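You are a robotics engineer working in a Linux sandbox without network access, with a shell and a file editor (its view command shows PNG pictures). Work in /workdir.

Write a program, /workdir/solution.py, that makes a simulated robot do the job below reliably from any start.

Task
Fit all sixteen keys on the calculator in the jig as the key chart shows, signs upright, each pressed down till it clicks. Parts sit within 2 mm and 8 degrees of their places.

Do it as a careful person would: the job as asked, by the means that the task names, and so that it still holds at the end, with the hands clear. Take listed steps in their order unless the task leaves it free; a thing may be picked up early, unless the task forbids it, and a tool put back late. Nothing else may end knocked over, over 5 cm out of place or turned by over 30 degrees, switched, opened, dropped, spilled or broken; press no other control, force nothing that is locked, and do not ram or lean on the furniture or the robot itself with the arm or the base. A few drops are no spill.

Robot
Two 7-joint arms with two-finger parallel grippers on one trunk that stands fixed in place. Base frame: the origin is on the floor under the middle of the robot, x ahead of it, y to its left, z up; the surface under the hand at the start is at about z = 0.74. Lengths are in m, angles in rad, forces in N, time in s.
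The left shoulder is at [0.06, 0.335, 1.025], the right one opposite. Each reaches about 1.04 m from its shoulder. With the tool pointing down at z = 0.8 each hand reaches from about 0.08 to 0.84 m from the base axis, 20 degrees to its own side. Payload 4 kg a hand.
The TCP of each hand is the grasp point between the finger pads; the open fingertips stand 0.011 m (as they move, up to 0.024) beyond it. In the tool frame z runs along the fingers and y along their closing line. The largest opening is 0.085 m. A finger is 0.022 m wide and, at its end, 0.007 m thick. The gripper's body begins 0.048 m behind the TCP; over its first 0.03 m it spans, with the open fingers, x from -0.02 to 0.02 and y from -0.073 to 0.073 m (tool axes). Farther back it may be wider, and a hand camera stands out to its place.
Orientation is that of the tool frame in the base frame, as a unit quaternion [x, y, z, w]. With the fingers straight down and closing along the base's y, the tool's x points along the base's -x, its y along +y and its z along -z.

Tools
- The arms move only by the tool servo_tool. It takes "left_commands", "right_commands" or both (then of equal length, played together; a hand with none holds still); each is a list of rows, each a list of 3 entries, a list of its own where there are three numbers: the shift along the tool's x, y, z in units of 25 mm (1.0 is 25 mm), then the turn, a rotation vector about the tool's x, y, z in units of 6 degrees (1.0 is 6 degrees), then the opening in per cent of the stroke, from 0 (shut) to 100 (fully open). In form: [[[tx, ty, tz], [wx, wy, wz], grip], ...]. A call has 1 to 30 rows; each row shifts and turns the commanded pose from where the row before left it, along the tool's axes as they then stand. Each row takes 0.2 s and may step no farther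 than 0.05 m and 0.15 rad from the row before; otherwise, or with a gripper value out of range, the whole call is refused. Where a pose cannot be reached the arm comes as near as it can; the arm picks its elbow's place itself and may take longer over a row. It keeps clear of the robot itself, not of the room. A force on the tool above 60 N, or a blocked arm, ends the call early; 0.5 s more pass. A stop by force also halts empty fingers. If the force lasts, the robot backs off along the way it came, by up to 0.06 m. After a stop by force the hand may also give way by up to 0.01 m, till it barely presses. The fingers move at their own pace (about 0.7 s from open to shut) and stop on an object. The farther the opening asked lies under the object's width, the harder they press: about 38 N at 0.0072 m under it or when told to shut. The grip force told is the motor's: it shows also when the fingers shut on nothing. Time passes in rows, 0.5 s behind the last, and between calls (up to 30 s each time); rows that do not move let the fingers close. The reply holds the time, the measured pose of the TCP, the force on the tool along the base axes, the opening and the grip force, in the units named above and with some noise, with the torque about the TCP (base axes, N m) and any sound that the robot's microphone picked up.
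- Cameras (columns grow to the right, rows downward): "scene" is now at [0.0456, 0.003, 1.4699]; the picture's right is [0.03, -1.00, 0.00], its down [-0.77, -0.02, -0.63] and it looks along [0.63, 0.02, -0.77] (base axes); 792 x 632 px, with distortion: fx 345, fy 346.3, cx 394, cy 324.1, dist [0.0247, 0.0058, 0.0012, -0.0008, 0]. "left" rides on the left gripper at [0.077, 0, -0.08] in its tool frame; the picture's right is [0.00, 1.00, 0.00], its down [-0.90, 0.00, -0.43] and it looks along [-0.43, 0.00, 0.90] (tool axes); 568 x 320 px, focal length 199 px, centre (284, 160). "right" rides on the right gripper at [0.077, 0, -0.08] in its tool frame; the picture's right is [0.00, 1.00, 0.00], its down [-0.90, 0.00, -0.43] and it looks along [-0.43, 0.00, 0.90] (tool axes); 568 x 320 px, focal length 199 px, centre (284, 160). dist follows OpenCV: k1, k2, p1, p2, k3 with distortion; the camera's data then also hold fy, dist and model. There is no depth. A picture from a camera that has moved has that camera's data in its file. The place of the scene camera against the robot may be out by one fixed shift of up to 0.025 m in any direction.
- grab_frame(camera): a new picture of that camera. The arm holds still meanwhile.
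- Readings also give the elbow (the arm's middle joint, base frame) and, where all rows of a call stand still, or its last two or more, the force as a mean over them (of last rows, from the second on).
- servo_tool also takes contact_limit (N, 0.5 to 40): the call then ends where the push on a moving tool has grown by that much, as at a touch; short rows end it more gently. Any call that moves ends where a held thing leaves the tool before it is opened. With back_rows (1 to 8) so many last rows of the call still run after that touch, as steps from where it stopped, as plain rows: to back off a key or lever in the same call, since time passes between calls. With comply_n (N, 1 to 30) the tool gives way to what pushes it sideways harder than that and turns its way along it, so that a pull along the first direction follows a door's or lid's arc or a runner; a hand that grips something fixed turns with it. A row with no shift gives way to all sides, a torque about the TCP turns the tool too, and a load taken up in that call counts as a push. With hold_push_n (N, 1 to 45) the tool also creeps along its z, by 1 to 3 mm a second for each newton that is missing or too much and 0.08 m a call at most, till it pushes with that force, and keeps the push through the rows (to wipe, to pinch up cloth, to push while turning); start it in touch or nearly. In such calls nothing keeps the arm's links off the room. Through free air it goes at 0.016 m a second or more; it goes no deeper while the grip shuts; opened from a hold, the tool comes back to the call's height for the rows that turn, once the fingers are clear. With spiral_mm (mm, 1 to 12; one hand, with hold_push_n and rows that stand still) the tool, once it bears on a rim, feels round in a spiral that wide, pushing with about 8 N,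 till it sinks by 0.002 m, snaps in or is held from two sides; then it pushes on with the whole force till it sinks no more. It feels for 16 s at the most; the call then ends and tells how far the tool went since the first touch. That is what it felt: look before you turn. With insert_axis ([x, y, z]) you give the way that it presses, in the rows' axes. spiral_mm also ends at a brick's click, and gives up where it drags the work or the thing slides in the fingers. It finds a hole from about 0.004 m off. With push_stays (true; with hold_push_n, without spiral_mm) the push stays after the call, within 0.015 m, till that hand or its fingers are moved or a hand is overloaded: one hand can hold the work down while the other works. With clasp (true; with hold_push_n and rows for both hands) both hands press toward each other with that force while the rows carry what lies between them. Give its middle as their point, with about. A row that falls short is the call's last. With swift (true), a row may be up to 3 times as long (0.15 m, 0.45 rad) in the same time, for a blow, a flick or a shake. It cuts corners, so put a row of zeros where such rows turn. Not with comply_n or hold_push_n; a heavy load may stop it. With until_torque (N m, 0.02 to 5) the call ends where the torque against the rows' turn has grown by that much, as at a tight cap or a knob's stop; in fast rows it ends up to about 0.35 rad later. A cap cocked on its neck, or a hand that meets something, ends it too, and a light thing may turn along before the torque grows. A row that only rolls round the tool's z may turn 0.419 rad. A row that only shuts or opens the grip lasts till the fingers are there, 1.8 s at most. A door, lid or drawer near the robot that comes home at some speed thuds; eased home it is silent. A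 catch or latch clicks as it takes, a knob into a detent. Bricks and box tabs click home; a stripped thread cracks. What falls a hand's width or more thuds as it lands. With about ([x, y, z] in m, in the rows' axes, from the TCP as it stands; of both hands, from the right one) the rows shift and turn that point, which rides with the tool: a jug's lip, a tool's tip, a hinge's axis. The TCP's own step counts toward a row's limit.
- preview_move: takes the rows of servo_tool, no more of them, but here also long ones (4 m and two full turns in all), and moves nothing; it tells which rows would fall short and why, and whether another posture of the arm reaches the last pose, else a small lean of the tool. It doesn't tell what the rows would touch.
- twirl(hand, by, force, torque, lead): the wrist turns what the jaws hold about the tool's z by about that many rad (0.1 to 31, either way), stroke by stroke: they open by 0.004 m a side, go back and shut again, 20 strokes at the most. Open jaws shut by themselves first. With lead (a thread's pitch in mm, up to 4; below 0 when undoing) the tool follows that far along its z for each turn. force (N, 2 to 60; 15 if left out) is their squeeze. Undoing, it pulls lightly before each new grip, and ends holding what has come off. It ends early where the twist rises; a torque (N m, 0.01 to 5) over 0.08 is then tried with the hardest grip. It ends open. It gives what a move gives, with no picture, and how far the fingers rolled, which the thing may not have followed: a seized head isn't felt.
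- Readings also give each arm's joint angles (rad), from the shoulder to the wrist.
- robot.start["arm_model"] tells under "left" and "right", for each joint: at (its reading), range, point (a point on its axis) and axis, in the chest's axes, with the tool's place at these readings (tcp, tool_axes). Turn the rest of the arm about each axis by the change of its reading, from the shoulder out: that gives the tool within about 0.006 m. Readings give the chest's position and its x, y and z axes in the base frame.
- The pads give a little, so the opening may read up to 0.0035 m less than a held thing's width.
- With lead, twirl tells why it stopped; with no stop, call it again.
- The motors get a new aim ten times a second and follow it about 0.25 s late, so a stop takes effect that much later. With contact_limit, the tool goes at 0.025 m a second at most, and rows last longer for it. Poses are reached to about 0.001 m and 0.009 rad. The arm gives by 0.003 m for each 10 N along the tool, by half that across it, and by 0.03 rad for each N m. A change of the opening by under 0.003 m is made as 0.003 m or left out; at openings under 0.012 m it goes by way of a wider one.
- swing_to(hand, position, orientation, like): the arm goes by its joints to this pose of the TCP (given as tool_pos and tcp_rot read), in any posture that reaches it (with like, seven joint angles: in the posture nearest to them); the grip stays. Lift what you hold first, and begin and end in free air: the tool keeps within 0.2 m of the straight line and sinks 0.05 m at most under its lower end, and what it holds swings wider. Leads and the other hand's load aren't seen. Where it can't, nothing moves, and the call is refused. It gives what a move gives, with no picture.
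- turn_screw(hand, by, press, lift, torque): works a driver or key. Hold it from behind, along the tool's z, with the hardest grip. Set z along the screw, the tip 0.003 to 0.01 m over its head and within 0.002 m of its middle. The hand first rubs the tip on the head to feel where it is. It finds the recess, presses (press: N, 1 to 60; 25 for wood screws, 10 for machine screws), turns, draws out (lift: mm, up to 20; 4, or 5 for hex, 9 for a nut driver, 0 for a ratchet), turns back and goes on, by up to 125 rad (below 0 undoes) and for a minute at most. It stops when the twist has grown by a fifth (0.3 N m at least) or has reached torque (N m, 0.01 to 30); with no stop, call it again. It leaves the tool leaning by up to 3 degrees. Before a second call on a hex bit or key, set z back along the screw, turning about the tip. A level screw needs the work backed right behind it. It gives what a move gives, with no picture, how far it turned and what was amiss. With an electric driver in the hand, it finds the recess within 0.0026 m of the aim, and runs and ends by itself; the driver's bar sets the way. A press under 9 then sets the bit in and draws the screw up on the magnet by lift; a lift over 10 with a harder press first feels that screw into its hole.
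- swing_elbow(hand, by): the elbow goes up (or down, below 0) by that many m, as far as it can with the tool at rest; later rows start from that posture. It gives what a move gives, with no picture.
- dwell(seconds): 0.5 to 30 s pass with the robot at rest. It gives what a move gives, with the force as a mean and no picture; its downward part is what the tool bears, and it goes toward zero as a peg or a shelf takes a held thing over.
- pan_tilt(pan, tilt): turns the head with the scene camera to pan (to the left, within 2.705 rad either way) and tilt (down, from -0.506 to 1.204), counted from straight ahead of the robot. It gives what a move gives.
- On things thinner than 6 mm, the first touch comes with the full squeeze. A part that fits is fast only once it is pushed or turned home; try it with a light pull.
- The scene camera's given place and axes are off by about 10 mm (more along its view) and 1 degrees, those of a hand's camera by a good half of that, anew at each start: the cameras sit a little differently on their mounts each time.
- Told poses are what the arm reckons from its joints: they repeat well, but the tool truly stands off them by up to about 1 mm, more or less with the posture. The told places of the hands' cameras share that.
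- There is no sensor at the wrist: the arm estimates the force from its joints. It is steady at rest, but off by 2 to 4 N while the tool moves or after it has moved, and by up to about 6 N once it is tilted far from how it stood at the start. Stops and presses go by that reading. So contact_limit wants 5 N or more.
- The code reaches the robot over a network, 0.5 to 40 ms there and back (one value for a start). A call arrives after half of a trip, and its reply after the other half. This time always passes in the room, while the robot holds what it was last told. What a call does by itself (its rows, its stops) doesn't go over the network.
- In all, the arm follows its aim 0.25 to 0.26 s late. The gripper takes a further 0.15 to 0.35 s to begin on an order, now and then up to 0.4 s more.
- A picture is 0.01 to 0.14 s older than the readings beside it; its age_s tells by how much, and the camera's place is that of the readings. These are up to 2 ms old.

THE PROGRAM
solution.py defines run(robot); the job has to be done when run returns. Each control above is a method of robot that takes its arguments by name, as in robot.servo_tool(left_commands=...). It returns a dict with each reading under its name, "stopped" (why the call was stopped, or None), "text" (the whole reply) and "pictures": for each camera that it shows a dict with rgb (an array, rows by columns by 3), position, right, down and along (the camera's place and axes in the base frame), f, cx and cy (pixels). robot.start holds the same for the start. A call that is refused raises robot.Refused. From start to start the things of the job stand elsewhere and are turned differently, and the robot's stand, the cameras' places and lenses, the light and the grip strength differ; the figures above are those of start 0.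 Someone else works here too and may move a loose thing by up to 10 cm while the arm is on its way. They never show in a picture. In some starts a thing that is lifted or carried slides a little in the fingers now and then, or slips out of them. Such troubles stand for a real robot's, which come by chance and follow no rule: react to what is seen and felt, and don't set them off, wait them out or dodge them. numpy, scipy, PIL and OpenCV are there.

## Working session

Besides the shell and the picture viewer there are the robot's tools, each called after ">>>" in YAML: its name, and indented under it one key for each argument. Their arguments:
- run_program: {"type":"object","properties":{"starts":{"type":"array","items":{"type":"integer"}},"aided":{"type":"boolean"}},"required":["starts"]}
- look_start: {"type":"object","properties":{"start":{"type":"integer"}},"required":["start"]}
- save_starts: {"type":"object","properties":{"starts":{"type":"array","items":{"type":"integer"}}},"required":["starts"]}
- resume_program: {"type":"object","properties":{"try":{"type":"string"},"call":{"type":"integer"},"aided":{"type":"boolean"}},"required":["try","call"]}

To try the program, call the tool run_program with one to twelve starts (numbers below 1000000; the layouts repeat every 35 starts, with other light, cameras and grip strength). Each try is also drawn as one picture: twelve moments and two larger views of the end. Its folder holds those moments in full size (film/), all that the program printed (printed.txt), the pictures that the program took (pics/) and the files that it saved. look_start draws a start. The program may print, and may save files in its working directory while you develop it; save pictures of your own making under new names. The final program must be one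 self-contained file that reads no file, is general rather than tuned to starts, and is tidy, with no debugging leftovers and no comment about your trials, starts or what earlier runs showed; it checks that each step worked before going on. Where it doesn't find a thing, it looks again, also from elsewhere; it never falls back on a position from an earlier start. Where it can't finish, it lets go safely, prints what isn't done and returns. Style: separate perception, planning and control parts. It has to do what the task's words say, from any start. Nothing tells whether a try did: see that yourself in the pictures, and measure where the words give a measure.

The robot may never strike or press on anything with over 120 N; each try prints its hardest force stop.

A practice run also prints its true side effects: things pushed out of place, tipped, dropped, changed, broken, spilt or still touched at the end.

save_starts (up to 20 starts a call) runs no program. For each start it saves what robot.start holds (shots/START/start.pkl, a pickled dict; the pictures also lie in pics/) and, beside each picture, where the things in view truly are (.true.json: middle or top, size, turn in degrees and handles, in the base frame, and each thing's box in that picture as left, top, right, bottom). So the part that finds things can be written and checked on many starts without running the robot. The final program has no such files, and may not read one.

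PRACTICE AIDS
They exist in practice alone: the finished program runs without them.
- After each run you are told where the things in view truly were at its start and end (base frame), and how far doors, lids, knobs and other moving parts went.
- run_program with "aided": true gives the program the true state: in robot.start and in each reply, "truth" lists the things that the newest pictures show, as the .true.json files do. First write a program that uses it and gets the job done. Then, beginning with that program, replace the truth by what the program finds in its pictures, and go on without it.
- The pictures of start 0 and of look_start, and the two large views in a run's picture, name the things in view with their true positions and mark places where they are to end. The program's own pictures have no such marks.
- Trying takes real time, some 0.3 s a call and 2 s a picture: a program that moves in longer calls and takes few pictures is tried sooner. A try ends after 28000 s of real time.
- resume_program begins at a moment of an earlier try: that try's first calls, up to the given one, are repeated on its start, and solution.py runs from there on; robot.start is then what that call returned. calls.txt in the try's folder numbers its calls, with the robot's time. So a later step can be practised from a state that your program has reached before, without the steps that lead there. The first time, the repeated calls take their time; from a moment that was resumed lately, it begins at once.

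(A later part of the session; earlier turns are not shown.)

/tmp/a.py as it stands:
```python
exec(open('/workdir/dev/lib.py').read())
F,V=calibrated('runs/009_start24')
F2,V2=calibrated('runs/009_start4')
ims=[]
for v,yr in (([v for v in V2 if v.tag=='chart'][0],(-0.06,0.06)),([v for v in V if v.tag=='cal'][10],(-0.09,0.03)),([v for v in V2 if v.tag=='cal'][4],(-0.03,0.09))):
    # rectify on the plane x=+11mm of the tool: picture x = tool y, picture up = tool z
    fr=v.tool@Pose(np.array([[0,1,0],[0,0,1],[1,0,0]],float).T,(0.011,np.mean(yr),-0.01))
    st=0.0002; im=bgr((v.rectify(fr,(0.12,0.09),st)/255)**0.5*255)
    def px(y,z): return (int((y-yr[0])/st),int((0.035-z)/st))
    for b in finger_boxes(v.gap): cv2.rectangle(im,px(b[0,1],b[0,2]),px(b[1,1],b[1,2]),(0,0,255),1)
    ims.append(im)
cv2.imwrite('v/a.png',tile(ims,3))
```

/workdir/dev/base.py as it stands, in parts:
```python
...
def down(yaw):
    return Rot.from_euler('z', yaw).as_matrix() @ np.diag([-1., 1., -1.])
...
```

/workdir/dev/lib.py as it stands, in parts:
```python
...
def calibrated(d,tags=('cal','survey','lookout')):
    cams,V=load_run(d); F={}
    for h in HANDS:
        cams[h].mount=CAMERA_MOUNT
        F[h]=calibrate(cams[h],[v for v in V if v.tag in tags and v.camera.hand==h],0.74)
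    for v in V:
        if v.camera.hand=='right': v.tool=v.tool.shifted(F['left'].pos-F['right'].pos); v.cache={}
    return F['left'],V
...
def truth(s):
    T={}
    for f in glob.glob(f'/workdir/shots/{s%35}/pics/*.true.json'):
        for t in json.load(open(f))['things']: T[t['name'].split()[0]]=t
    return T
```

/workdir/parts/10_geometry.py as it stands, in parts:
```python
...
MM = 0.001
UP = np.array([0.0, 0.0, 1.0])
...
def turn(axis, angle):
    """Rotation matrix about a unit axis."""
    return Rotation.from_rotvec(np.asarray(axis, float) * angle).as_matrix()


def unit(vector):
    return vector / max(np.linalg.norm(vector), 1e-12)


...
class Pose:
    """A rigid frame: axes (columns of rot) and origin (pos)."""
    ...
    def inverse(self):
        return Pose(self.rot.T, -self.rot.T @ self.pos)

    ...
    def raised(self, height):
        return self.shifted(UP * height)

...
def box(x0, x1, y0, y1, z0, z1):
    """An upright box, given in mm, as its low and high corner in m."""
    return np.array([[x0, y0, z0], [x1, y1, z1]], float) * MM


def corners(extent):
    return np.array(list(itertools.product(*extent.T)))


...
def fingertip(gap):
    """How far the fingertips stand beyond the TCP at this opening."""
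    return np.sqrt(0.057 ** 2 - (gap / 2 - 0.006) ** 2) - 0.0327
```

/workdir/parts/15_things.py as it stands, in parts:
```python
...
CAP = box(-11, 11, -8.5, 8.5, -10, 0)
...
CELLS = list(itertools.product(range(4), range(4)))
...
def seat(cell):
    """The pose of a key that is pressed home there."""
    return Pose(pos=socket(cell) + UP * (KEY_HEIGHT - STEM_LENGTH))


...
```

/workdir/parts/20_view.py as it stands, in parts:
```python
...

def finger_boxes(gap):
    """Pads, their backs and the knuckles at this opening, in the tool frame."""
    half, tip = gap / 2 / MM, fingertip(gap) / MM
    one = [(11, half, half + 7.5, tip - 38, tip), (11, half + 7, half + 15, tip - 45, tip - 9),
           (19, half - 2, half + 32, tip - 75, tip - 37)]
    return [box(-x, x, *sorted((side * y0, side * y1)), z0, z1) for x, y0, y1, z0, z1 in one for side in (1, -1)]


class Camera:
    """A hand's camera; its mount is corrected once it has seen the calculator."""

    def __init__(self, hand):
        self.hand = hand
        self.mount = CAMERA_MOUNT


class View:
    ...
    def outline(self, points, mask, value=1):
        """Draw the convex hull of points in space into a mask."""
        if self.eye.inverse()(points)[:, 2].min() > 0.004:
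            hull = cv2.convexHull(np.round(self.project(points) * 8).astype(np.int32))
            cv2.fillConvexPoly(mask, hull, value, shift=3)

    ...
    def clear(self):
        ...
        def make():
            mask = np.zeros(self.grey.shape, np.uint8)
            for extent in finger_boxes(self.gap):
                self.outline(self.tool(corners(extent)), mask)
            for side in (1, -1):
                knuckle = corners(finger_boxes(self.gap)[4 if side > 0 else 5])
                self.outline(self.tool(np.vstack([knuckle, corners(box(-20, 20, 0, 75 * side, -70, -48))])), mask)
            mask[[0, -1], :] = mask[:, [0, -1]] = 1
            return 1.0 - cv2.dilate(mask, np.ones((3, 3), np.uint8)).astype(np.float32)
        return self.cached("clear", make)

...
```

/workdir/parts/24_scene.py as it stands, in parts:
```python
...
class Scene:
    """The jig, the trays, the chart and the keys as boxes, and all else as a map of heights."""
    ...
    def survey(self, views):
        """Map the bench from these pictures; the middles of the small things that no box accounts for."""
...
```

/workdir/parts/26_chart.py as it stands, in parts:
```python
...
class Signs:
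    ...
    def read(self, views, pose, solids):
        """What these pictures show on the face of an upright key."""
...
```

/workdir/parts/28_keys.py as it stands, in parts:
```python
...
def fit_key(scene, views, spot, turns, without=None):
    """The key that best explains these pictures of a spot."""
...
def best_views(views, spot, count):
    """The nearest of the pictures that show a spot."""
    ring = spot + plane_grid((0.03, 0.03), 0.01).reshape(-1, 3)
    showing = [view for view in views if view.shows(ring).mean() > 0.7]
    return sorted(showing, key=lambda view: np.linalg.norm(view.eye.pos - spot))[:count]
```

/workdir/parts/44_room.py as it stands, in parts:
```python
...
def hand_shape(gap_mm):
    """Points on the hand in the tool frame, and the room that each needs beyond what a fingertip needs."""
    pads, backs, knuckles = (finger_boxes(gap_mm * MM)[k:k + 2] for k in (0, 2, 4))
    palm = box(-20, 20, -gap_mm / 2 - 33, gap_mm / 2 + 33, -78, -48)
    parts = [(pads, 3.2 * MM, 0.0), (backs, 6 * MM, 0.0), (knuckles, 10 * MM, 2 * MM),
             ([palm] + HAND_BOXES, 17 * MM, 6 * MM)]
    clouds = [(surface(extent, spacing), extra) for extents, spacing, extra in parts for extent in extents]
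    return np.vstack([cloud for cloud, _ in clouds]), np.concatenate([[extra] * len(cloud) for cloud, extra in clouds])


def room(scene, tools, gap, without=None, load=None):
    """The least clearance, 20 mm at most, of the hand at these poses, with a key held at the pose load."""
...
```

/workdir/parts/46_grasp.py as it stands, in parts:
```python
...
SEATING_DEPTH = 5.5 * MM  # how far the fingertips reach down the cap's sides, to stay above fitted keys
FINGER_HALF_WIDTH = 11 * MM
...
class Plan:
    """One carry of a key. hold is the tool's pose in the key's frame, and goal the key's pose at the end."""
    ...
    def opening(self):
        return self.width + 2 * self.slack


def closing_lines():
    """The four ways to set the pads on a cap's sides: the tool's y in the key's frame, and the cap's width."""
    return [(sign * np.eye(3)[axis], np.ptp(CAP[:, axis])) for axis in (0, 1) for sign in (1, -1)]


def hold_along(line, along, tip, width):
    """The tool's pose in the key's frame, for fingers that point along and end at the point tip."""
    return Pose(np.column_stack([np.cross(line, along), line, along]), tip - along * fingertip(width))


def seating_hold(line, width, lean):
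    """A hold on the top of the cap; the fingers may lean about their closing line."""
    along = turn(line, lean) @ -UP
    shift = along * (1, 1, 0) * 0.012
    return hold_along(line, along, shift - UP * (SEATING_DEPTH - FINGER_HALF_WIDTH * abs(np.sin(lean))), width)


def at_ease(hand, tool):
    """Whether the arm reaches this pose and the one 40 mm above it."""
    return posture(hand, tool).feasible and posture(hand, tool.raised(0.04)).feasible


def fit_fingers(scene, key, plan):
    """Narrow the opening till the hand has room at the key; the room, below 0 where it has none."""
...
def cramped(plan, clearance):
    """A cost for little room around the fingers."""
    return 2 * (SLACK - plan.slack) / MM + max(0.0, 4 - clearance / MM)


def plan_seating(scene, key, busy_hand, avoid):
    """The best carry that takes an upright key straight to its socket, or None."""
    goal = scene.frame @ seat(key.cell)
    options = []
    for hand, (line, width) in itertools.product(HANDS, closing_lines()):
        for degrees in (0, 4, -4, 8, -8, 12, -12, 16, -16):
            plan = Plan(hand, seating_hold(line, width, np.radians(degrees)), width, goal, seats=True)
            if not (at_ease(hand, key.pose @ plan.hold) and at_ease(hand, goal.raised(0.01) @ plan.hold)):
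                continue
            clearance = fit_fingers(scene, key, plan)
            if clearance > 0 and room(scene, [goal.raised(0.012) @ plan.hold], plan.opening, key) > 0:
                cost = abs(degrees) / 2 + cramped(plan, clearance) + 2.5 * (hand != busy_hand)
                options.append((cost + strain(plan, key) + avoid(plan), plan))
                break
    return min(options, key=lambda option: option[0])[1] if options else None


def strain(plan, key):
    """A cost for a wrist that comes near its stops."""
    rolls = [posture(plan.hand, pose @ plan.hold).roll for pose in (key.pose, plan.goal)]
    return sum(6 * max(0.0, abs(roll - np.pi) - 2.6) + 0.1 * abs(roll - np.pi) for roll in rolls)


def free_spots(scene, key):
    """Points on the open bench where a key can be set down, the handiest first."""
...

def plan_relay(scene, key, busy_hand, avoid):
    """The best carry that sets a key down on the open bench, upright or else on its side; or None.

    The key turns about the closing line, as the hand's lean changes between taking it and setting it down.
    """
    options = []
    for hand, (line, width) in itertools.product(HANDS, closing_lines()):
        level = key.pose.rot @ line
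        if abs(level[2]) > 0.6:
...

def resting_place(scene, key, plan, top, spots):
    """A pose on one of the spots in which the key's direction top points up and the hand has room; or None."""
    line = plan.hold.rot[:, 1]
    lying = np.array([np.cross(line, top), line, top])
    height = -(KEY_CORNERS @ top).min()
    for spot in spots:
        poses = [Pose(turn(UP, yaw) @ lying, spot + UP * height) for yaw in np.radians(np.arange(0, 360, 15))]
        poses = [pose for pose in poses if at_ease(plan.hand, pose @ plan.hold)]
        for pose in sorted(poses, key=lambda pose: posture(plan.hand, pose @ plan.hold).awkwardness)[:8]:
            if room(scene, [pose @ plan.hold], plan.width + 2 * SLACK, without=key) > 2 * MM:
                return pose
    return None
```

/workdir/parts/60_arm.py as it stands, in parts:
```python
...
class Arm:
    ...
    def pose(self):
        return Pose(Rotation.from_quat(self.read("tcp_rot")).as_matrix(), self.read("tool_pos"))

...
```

View /workdir/v/a.png

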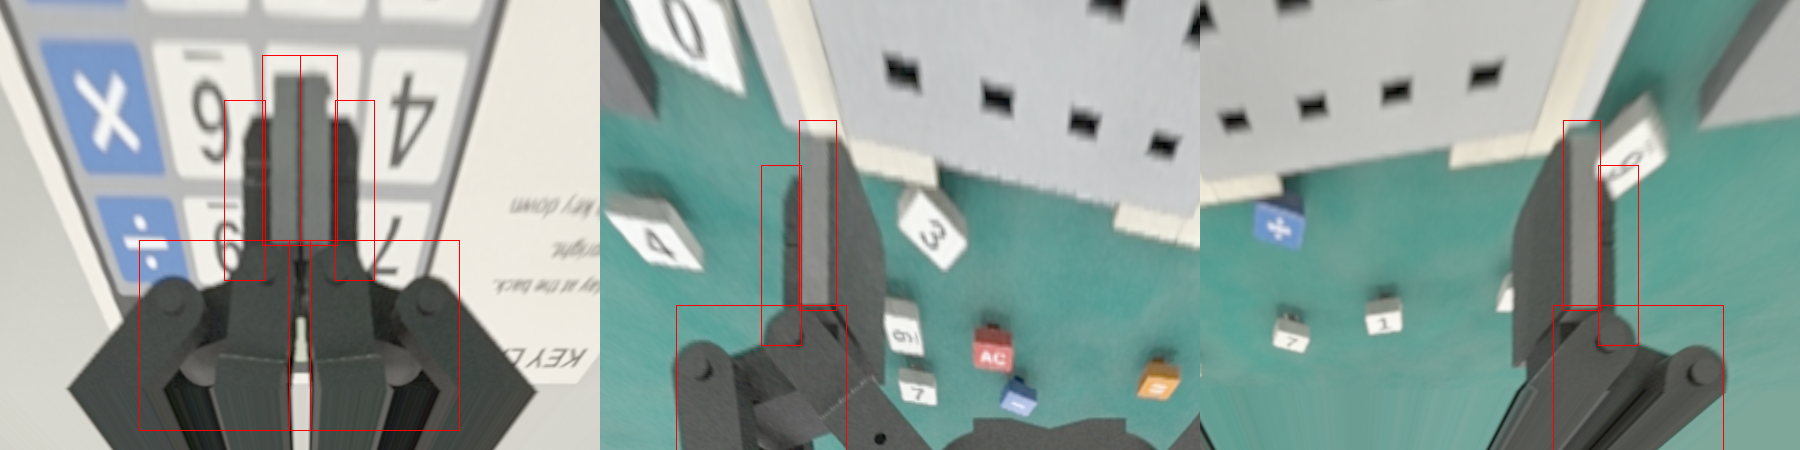

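```bash
cd /workdir && python3 - <<'EOF'
p='parts/20_view.py'; s=open(p).read()
a=s.index("def finger_boxes"); b=s.index("class Camera")
s=s[:a]+s[b:]
s=s.replace('''            for extent in finger_boxes(self.gap):
                self.outline(self.tool(corners(extent)), mask)
            for side in (1, -1):
                knuckle = corners(finger_boxes(self.gap)[4 if side > 0 else 5])
                self.outline(self.tool(np.vstack([knuckle, corners(box(-20, 20, 0, 75 * side, -70, -48))])), mask)
''','''            for side in (1, -1):
                parts = [corners(extent) for extent in finger_boxes(self.gap, side)]
                parts[-1] = np.vstack([parts[-1], corners(box(-20, 20, 0, 75 * side, -70, -48))])
                for part in parts:
                    self.outline(self.tool(part), mask)
''')
open(p,'w').write(s)
p='parts/10_geometry.py'; s=open(p).read()
s+='''def finger_boxes(gap, side):
    """A finger's pad, its back, its joint and its links at this opening."""
    half, tip = gap / 2 / MM, fingertip(gap) / MM
    parts = [(11, 0, 7.2, -38, 0), (11, 7, 12.5, -45, -11), (19, -2, 16, -50, -36), (19, -2, 34, -75, -43)]
    return [box(-x, x, *sorted((side * (half + y0), side * (half + y1))), tip + z0, tip + z1)
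            for x, y0, y1, z0, z1 in parts]


'''
open(p,'w').write(s)
p='parts/44_room.py'; s=open(p).read()
s=s.replace('''    pads, backs, knuckles = (finger_boxes(gap_mm * MM)[k:k + 2] for k in (0, 2, 4))
    palm = box(-20, 20, -gap_mm / 2 - 33, gap_mm / 2 + 33, -78, -48)
    parts = [(pads, 3.2 * MM, 0.0), (backs, 6 * MM, 0.0), (knuckles, 10 * MM, 2 * MM),
''','''    pads, backs, joints, links = zip(*(finger_boxes(gap_mm * MM, side) for side in (1, -1)))
    half = 55 + 0.22 * gap_mm
    palm = box(-20, 20, -half, half, -78, -36)
    parts = [(pads, 3.2 * MM, 0.0), (backs, 6 * MM, 0.0), (joints + links, 11 * MM, 2 * MM),
''')
open(p,'w').write(s)
p='parts/46_grasp.py'; s=open(p).read()
s=s.replace('''def hold_along(line, along, tip, width):
    """The tool's pose in the key's frame, for fingers that point along and end at the point tip."""
    return Pose(np.column_stack([np.cross(line, along), line, along]), tip - along * fingertip(width))


def seating_hold(line, width, lean):
    """A hold on the top of the cap; the fingers may lean about their closing line."""
    along = turn(line, lean) @ -UP
    shift = along * (1, 1, 0) * 0.012
    return hold_along(line, along, shift - UP * (SEATING_DEPTH - FINGER_HALF_WIDTH * abs(np.sin(lean))), width)
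''','''def hold_along(line, along, tip, width):
    """The tool's pose in the key's frame, for fingers that point along and end at the point tip."""
    return Pose(np.column_stack([np.cross(line, along), line, along]), tip - along * fingertip(width))


def seating_hold(line, width, lean, aside):
    """A hold on the top of the cap; the fingers may lean about their closing line and stand aside."""
    along = turn(line, lean) @ -UP
    shift = along * (1, 1, 0) * 0.012 + np.cross(line, UP) * aside
    return hold_along(line, along, shift - UP * (SEATING_DEPTH - FINGER_HALF_WIDTH * abs(np.sin(lean))), width)
''')
a=s.index("def plan_seating"); b=s.index("def strain")
s=s[:a]+'''def cheapest(options, complete):
    """The best plan: options are (least cost, ...), and complete makes (further cost, plan) of one, or None."""
    best, best_cost = None, np.inf
    for cost, *option in sorted(options, key=lambda option: option[0]):
        if cost >= best_cost:
            break
        further, plan = complete(*option) or (np.inf, None)
        if cost + further < best_cost:
            best, best_cost = plan, cost + further
    return best


def plan_seating(scene, key, busy_hand, dislike):
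    """The best carry that takes an upright key straight to its socket, or None."""
    goal = scene.frame @ seat(key.cell)

    def complete(hand, line, width, lean, aside):
        plan = Plan(hand, seating_hold(line, width, lean, aside), width, goal, seats=True)
        if at_ease(hand, key.pose @ plan.hold) and at_ease(hand, goal.raised(0.01) @ plan.hold):
            clearance = fit_fingers(scene, key, plan)
            if clearance > 0 and room(scene, [goal.raised(0.012) @ plan.hold], plan.opening, key) > 0:
                return cramped(plan, clearance) + strain(plan, key) + dislike(plan), plan
        return None
    return cheapest([(abs(degrees) / 2 + abs(aside) / 2 + 2.5 * (hand != busy_hand),
                      hand, line, width, np.radians(degrees), aside * MM)
                     for hand in HANDS for line, width in closing_lines()
                     for degrees in range(-16, 17, 4) for aside in (0, 4, -4)], complete)


'''+s[b:]
a=s.index("def plan_relay"); b=s.index("def resting_place")
s=s[:a]+'''def relay_options(key, busy_hand):
    """Ways to take a key and set it down, each with a cost for leaning hands and for the tilt that remains.

    The key turns about the closing line, as the hand's lean changes between taking it and setting it down.
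    A lean above 0 brings the camera under the hand, where it has little room.
    """
    for hand, (line, width) in itertools.product(HANDS, closing_lines()):
        level, side = key.pose.rot @ line, np.cross(line, UP)
        if abs(level[2]) > 0.6:
            continue
        plumb = key.pose.rot.T @ unit(level * level[2] - UP)
        for lean, top in itertools.product(np.radians(np.arange(-60, 41, 10)), (UP, side, -side, -UP)):
            along = turn(line, -lean) @ plumb
            end_lean = np.arctan2(np.cross(along, -top) @ line, -along @ top)
            if np.radians(-66) < end_lean < np.radians(41):
                cost = (np.degrees(np.arccos(top[2])) / 3 + 2.5 * (hand != busy_hand) + 10 * abs(level[2])
                        + sum((12 if angle > 0 else 5) * angle ** 2 for angle in (lean, end_lean)))
                for depth, aside in itertools.product((6, 3, 0.5), (0, 4, -4, 8, -8)):
                    reach = min(depth * MM, 0.7 * np.ptp(CAP, axis=0) / 2 @ abs(along))
                    tip = CAP.mean(axis=0) + along * reach + np.cross(line, along) * aside * MM
                    yield cost + (6 - depth) + abs(aside) / 2, hand, hold_along(line, along, tip, width), width, top


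def plan_relay(scene, key, busy_hand, dislike):
    """The best carry that sets a key down on the open bench, upright or else nearer to it; or None."""
    spots = free_spots(scene, key)

    def complete(hand, hold, width, top):
        plan = Plan(hand, hold, width, None, seats=False)
        if at_ease(hand, key.pose @ hold):
            clearance = fit_fingers(scene, key, plan)
            plan.goal = resting_place(scene, key, plan, top, spots) if clearance > 0 else None
            if plan.goal is not None:
                return cramped(plan, clearance) + strain(plan, key) + dislike(plan), plan
        return None
    return cheapest(relay_options(key, busy_hand), complete)


'''+s[b:]
s=s.replace("[:8]:","[:5]:")
open(p,'w').write(s)
EOF
python3 /tmp/a.py
```

```text
Traceback (most recent call last):
  File "/tmp/a.py", line 10, in <module>
    for b in finger_boxes(v.gap): cv2.rectangle(im,px(b[0,1],b[0,2]),px(b[1,1],b[1,2]),(0,0,255),1)
             ~~~~~~~~~~~~^^^^^^^
TypeError: finger_boxes() missing 1 required positional argument: 'side'
```

```bash
cd /workdir && cat > dev/plan_test.py <<'EOF'
exec(open('/workdir/dev/lib.py').read())
for r in (4,12):
    F,V=calibrated(f'runs/009_start{r}'); W=[v for v in V if v.tag in('survey','lookout','cal')]; T=truth(r)
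    S=Scene(F); spots=S.survey(W)
    names='seven eight nine divide four five six times one two three minus clear zero equals plus'.split()
    for n,tr in T.items():
        sp=np.array(tr['centre']); vs=best_views(W,sp,4); f=fit_key(S,vs,sp,ALL_TURNS if tr['tilt'] else UPRIGHT_TURNS)
        S.loose.append(Key(f.pose,CELLS[names.index(n)]))
    for n,k in zip(T,S.loose):
        t=time.time(); p=plan_seating(S,k,'left',lambda p:0) if k.upright else None
        p=p or plan_relay(S,k,'left',lambda p:0)
        if p is None: print(n,'NONE',k.pose.pos,F.inverse()(k.pose.pos),np.degrees(k.pose.yaw),time.time()-t); continue
        def lean(P): return np.degrees(np.arccos(-P.rot[2,2]))*np.sign(-P.rot[2,0])
        a,b=k.pose@p.hold,p.goal@p.hold
        if not p.seats or abs(lean(a))>1: print('%-7s tilt %3.0f %s seats %d w %.0f slack %.1f lean %.0f -> %.0f endtilt %.0f tip %s %.1fs'%(n,np.degrees(k.pose.tilt),p.hand,p.seats,p.width*1000,p.slack*1000,lean(a),lean(b),np.degrees(p.goal.tilt),(p.hold((0,0,0.024))*1000).round(1),time.time()-t))
EOF
python3 dev/plan_test.py
```

```text
nine    tilt  23 left seats 0 w 22 slack 4.5 lean 1 -> -23 endtilt 0 tip [  0.    1.5 -11.6] 0.6s
divide  tilt   0 left seats 1 w 22 slack 3.0 lean 16 -> 16 endtilt 0 tip [ 0.   7.3 -2.4] 1.6s
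times   tilt   0 left seats 0 w 22 slack 4.5 lean 20 -> 20 endtilt 0 tip [-0.  -1.8 -9.9] 0.7s
three   tilt  88 left seats 0 w 17 slack 4.5 lean 30 -> -58 endtilt 0 tip [ 2.3  0.  -6.5] 1.0s
minus   tilt   0 left seats 1 w 22 slack 4.5 lean 16 -> 16 endtilt 0 tip [ 0.  -3.3 -2.4] 0.1s
equals  tilt   0 left seats 1 w 22 slack 4.5 lean 16 -> 16 endtilt 0 tip [ 0.  -3.3 -2.4] 0.6s
seven   tilt  50 left seats 0 w 17 slack 4.5 lean 20 -> -30 endtilt 0 tip [ 1.4  0.  -7.4] 1.0s
eight   tilt   0 left seats 1 w 17 slack 2.0 lean -8 -> -8 endtilt 0 tip [ 5.6  0.  -3.7] 0.4s
nine    tilt  52 left seats 0 w 17 slack 4.5 lean -50 -> 2 endtilt 0 tip [ 3.9 -0.  -8.7] 1.0s
five    tilt   0 right seats 1 w 17 slack 4.5 lean -4 -> -4 endtilt 0 tip [-0.8  0.  -4.5] 0.0s
one     tilt 155 right seats 0 w 22 slack 2.0 lean 2 -> -65 endtilt 90 tip [ 0.  -7.1 -1.3] 5.1s
three   tilt   0 left seats 1 w 17 slack 4.5 lean -8 -> -8 endtilt 0 tip [ 1.6  0.  -3.7] 0.0s
equals  tilt  89 left seats 0 w 22 slack 4.5 lean 30 -> -59 endtilt 0 tip [ 0.  -2.5 -6.5] 0.8s
plus    tilt   0 right seats 0 w 17 slack 4.5 lean 20 -> 20 endtilt 0 tip [  1.9   0.  -10.3] 0.5s
```

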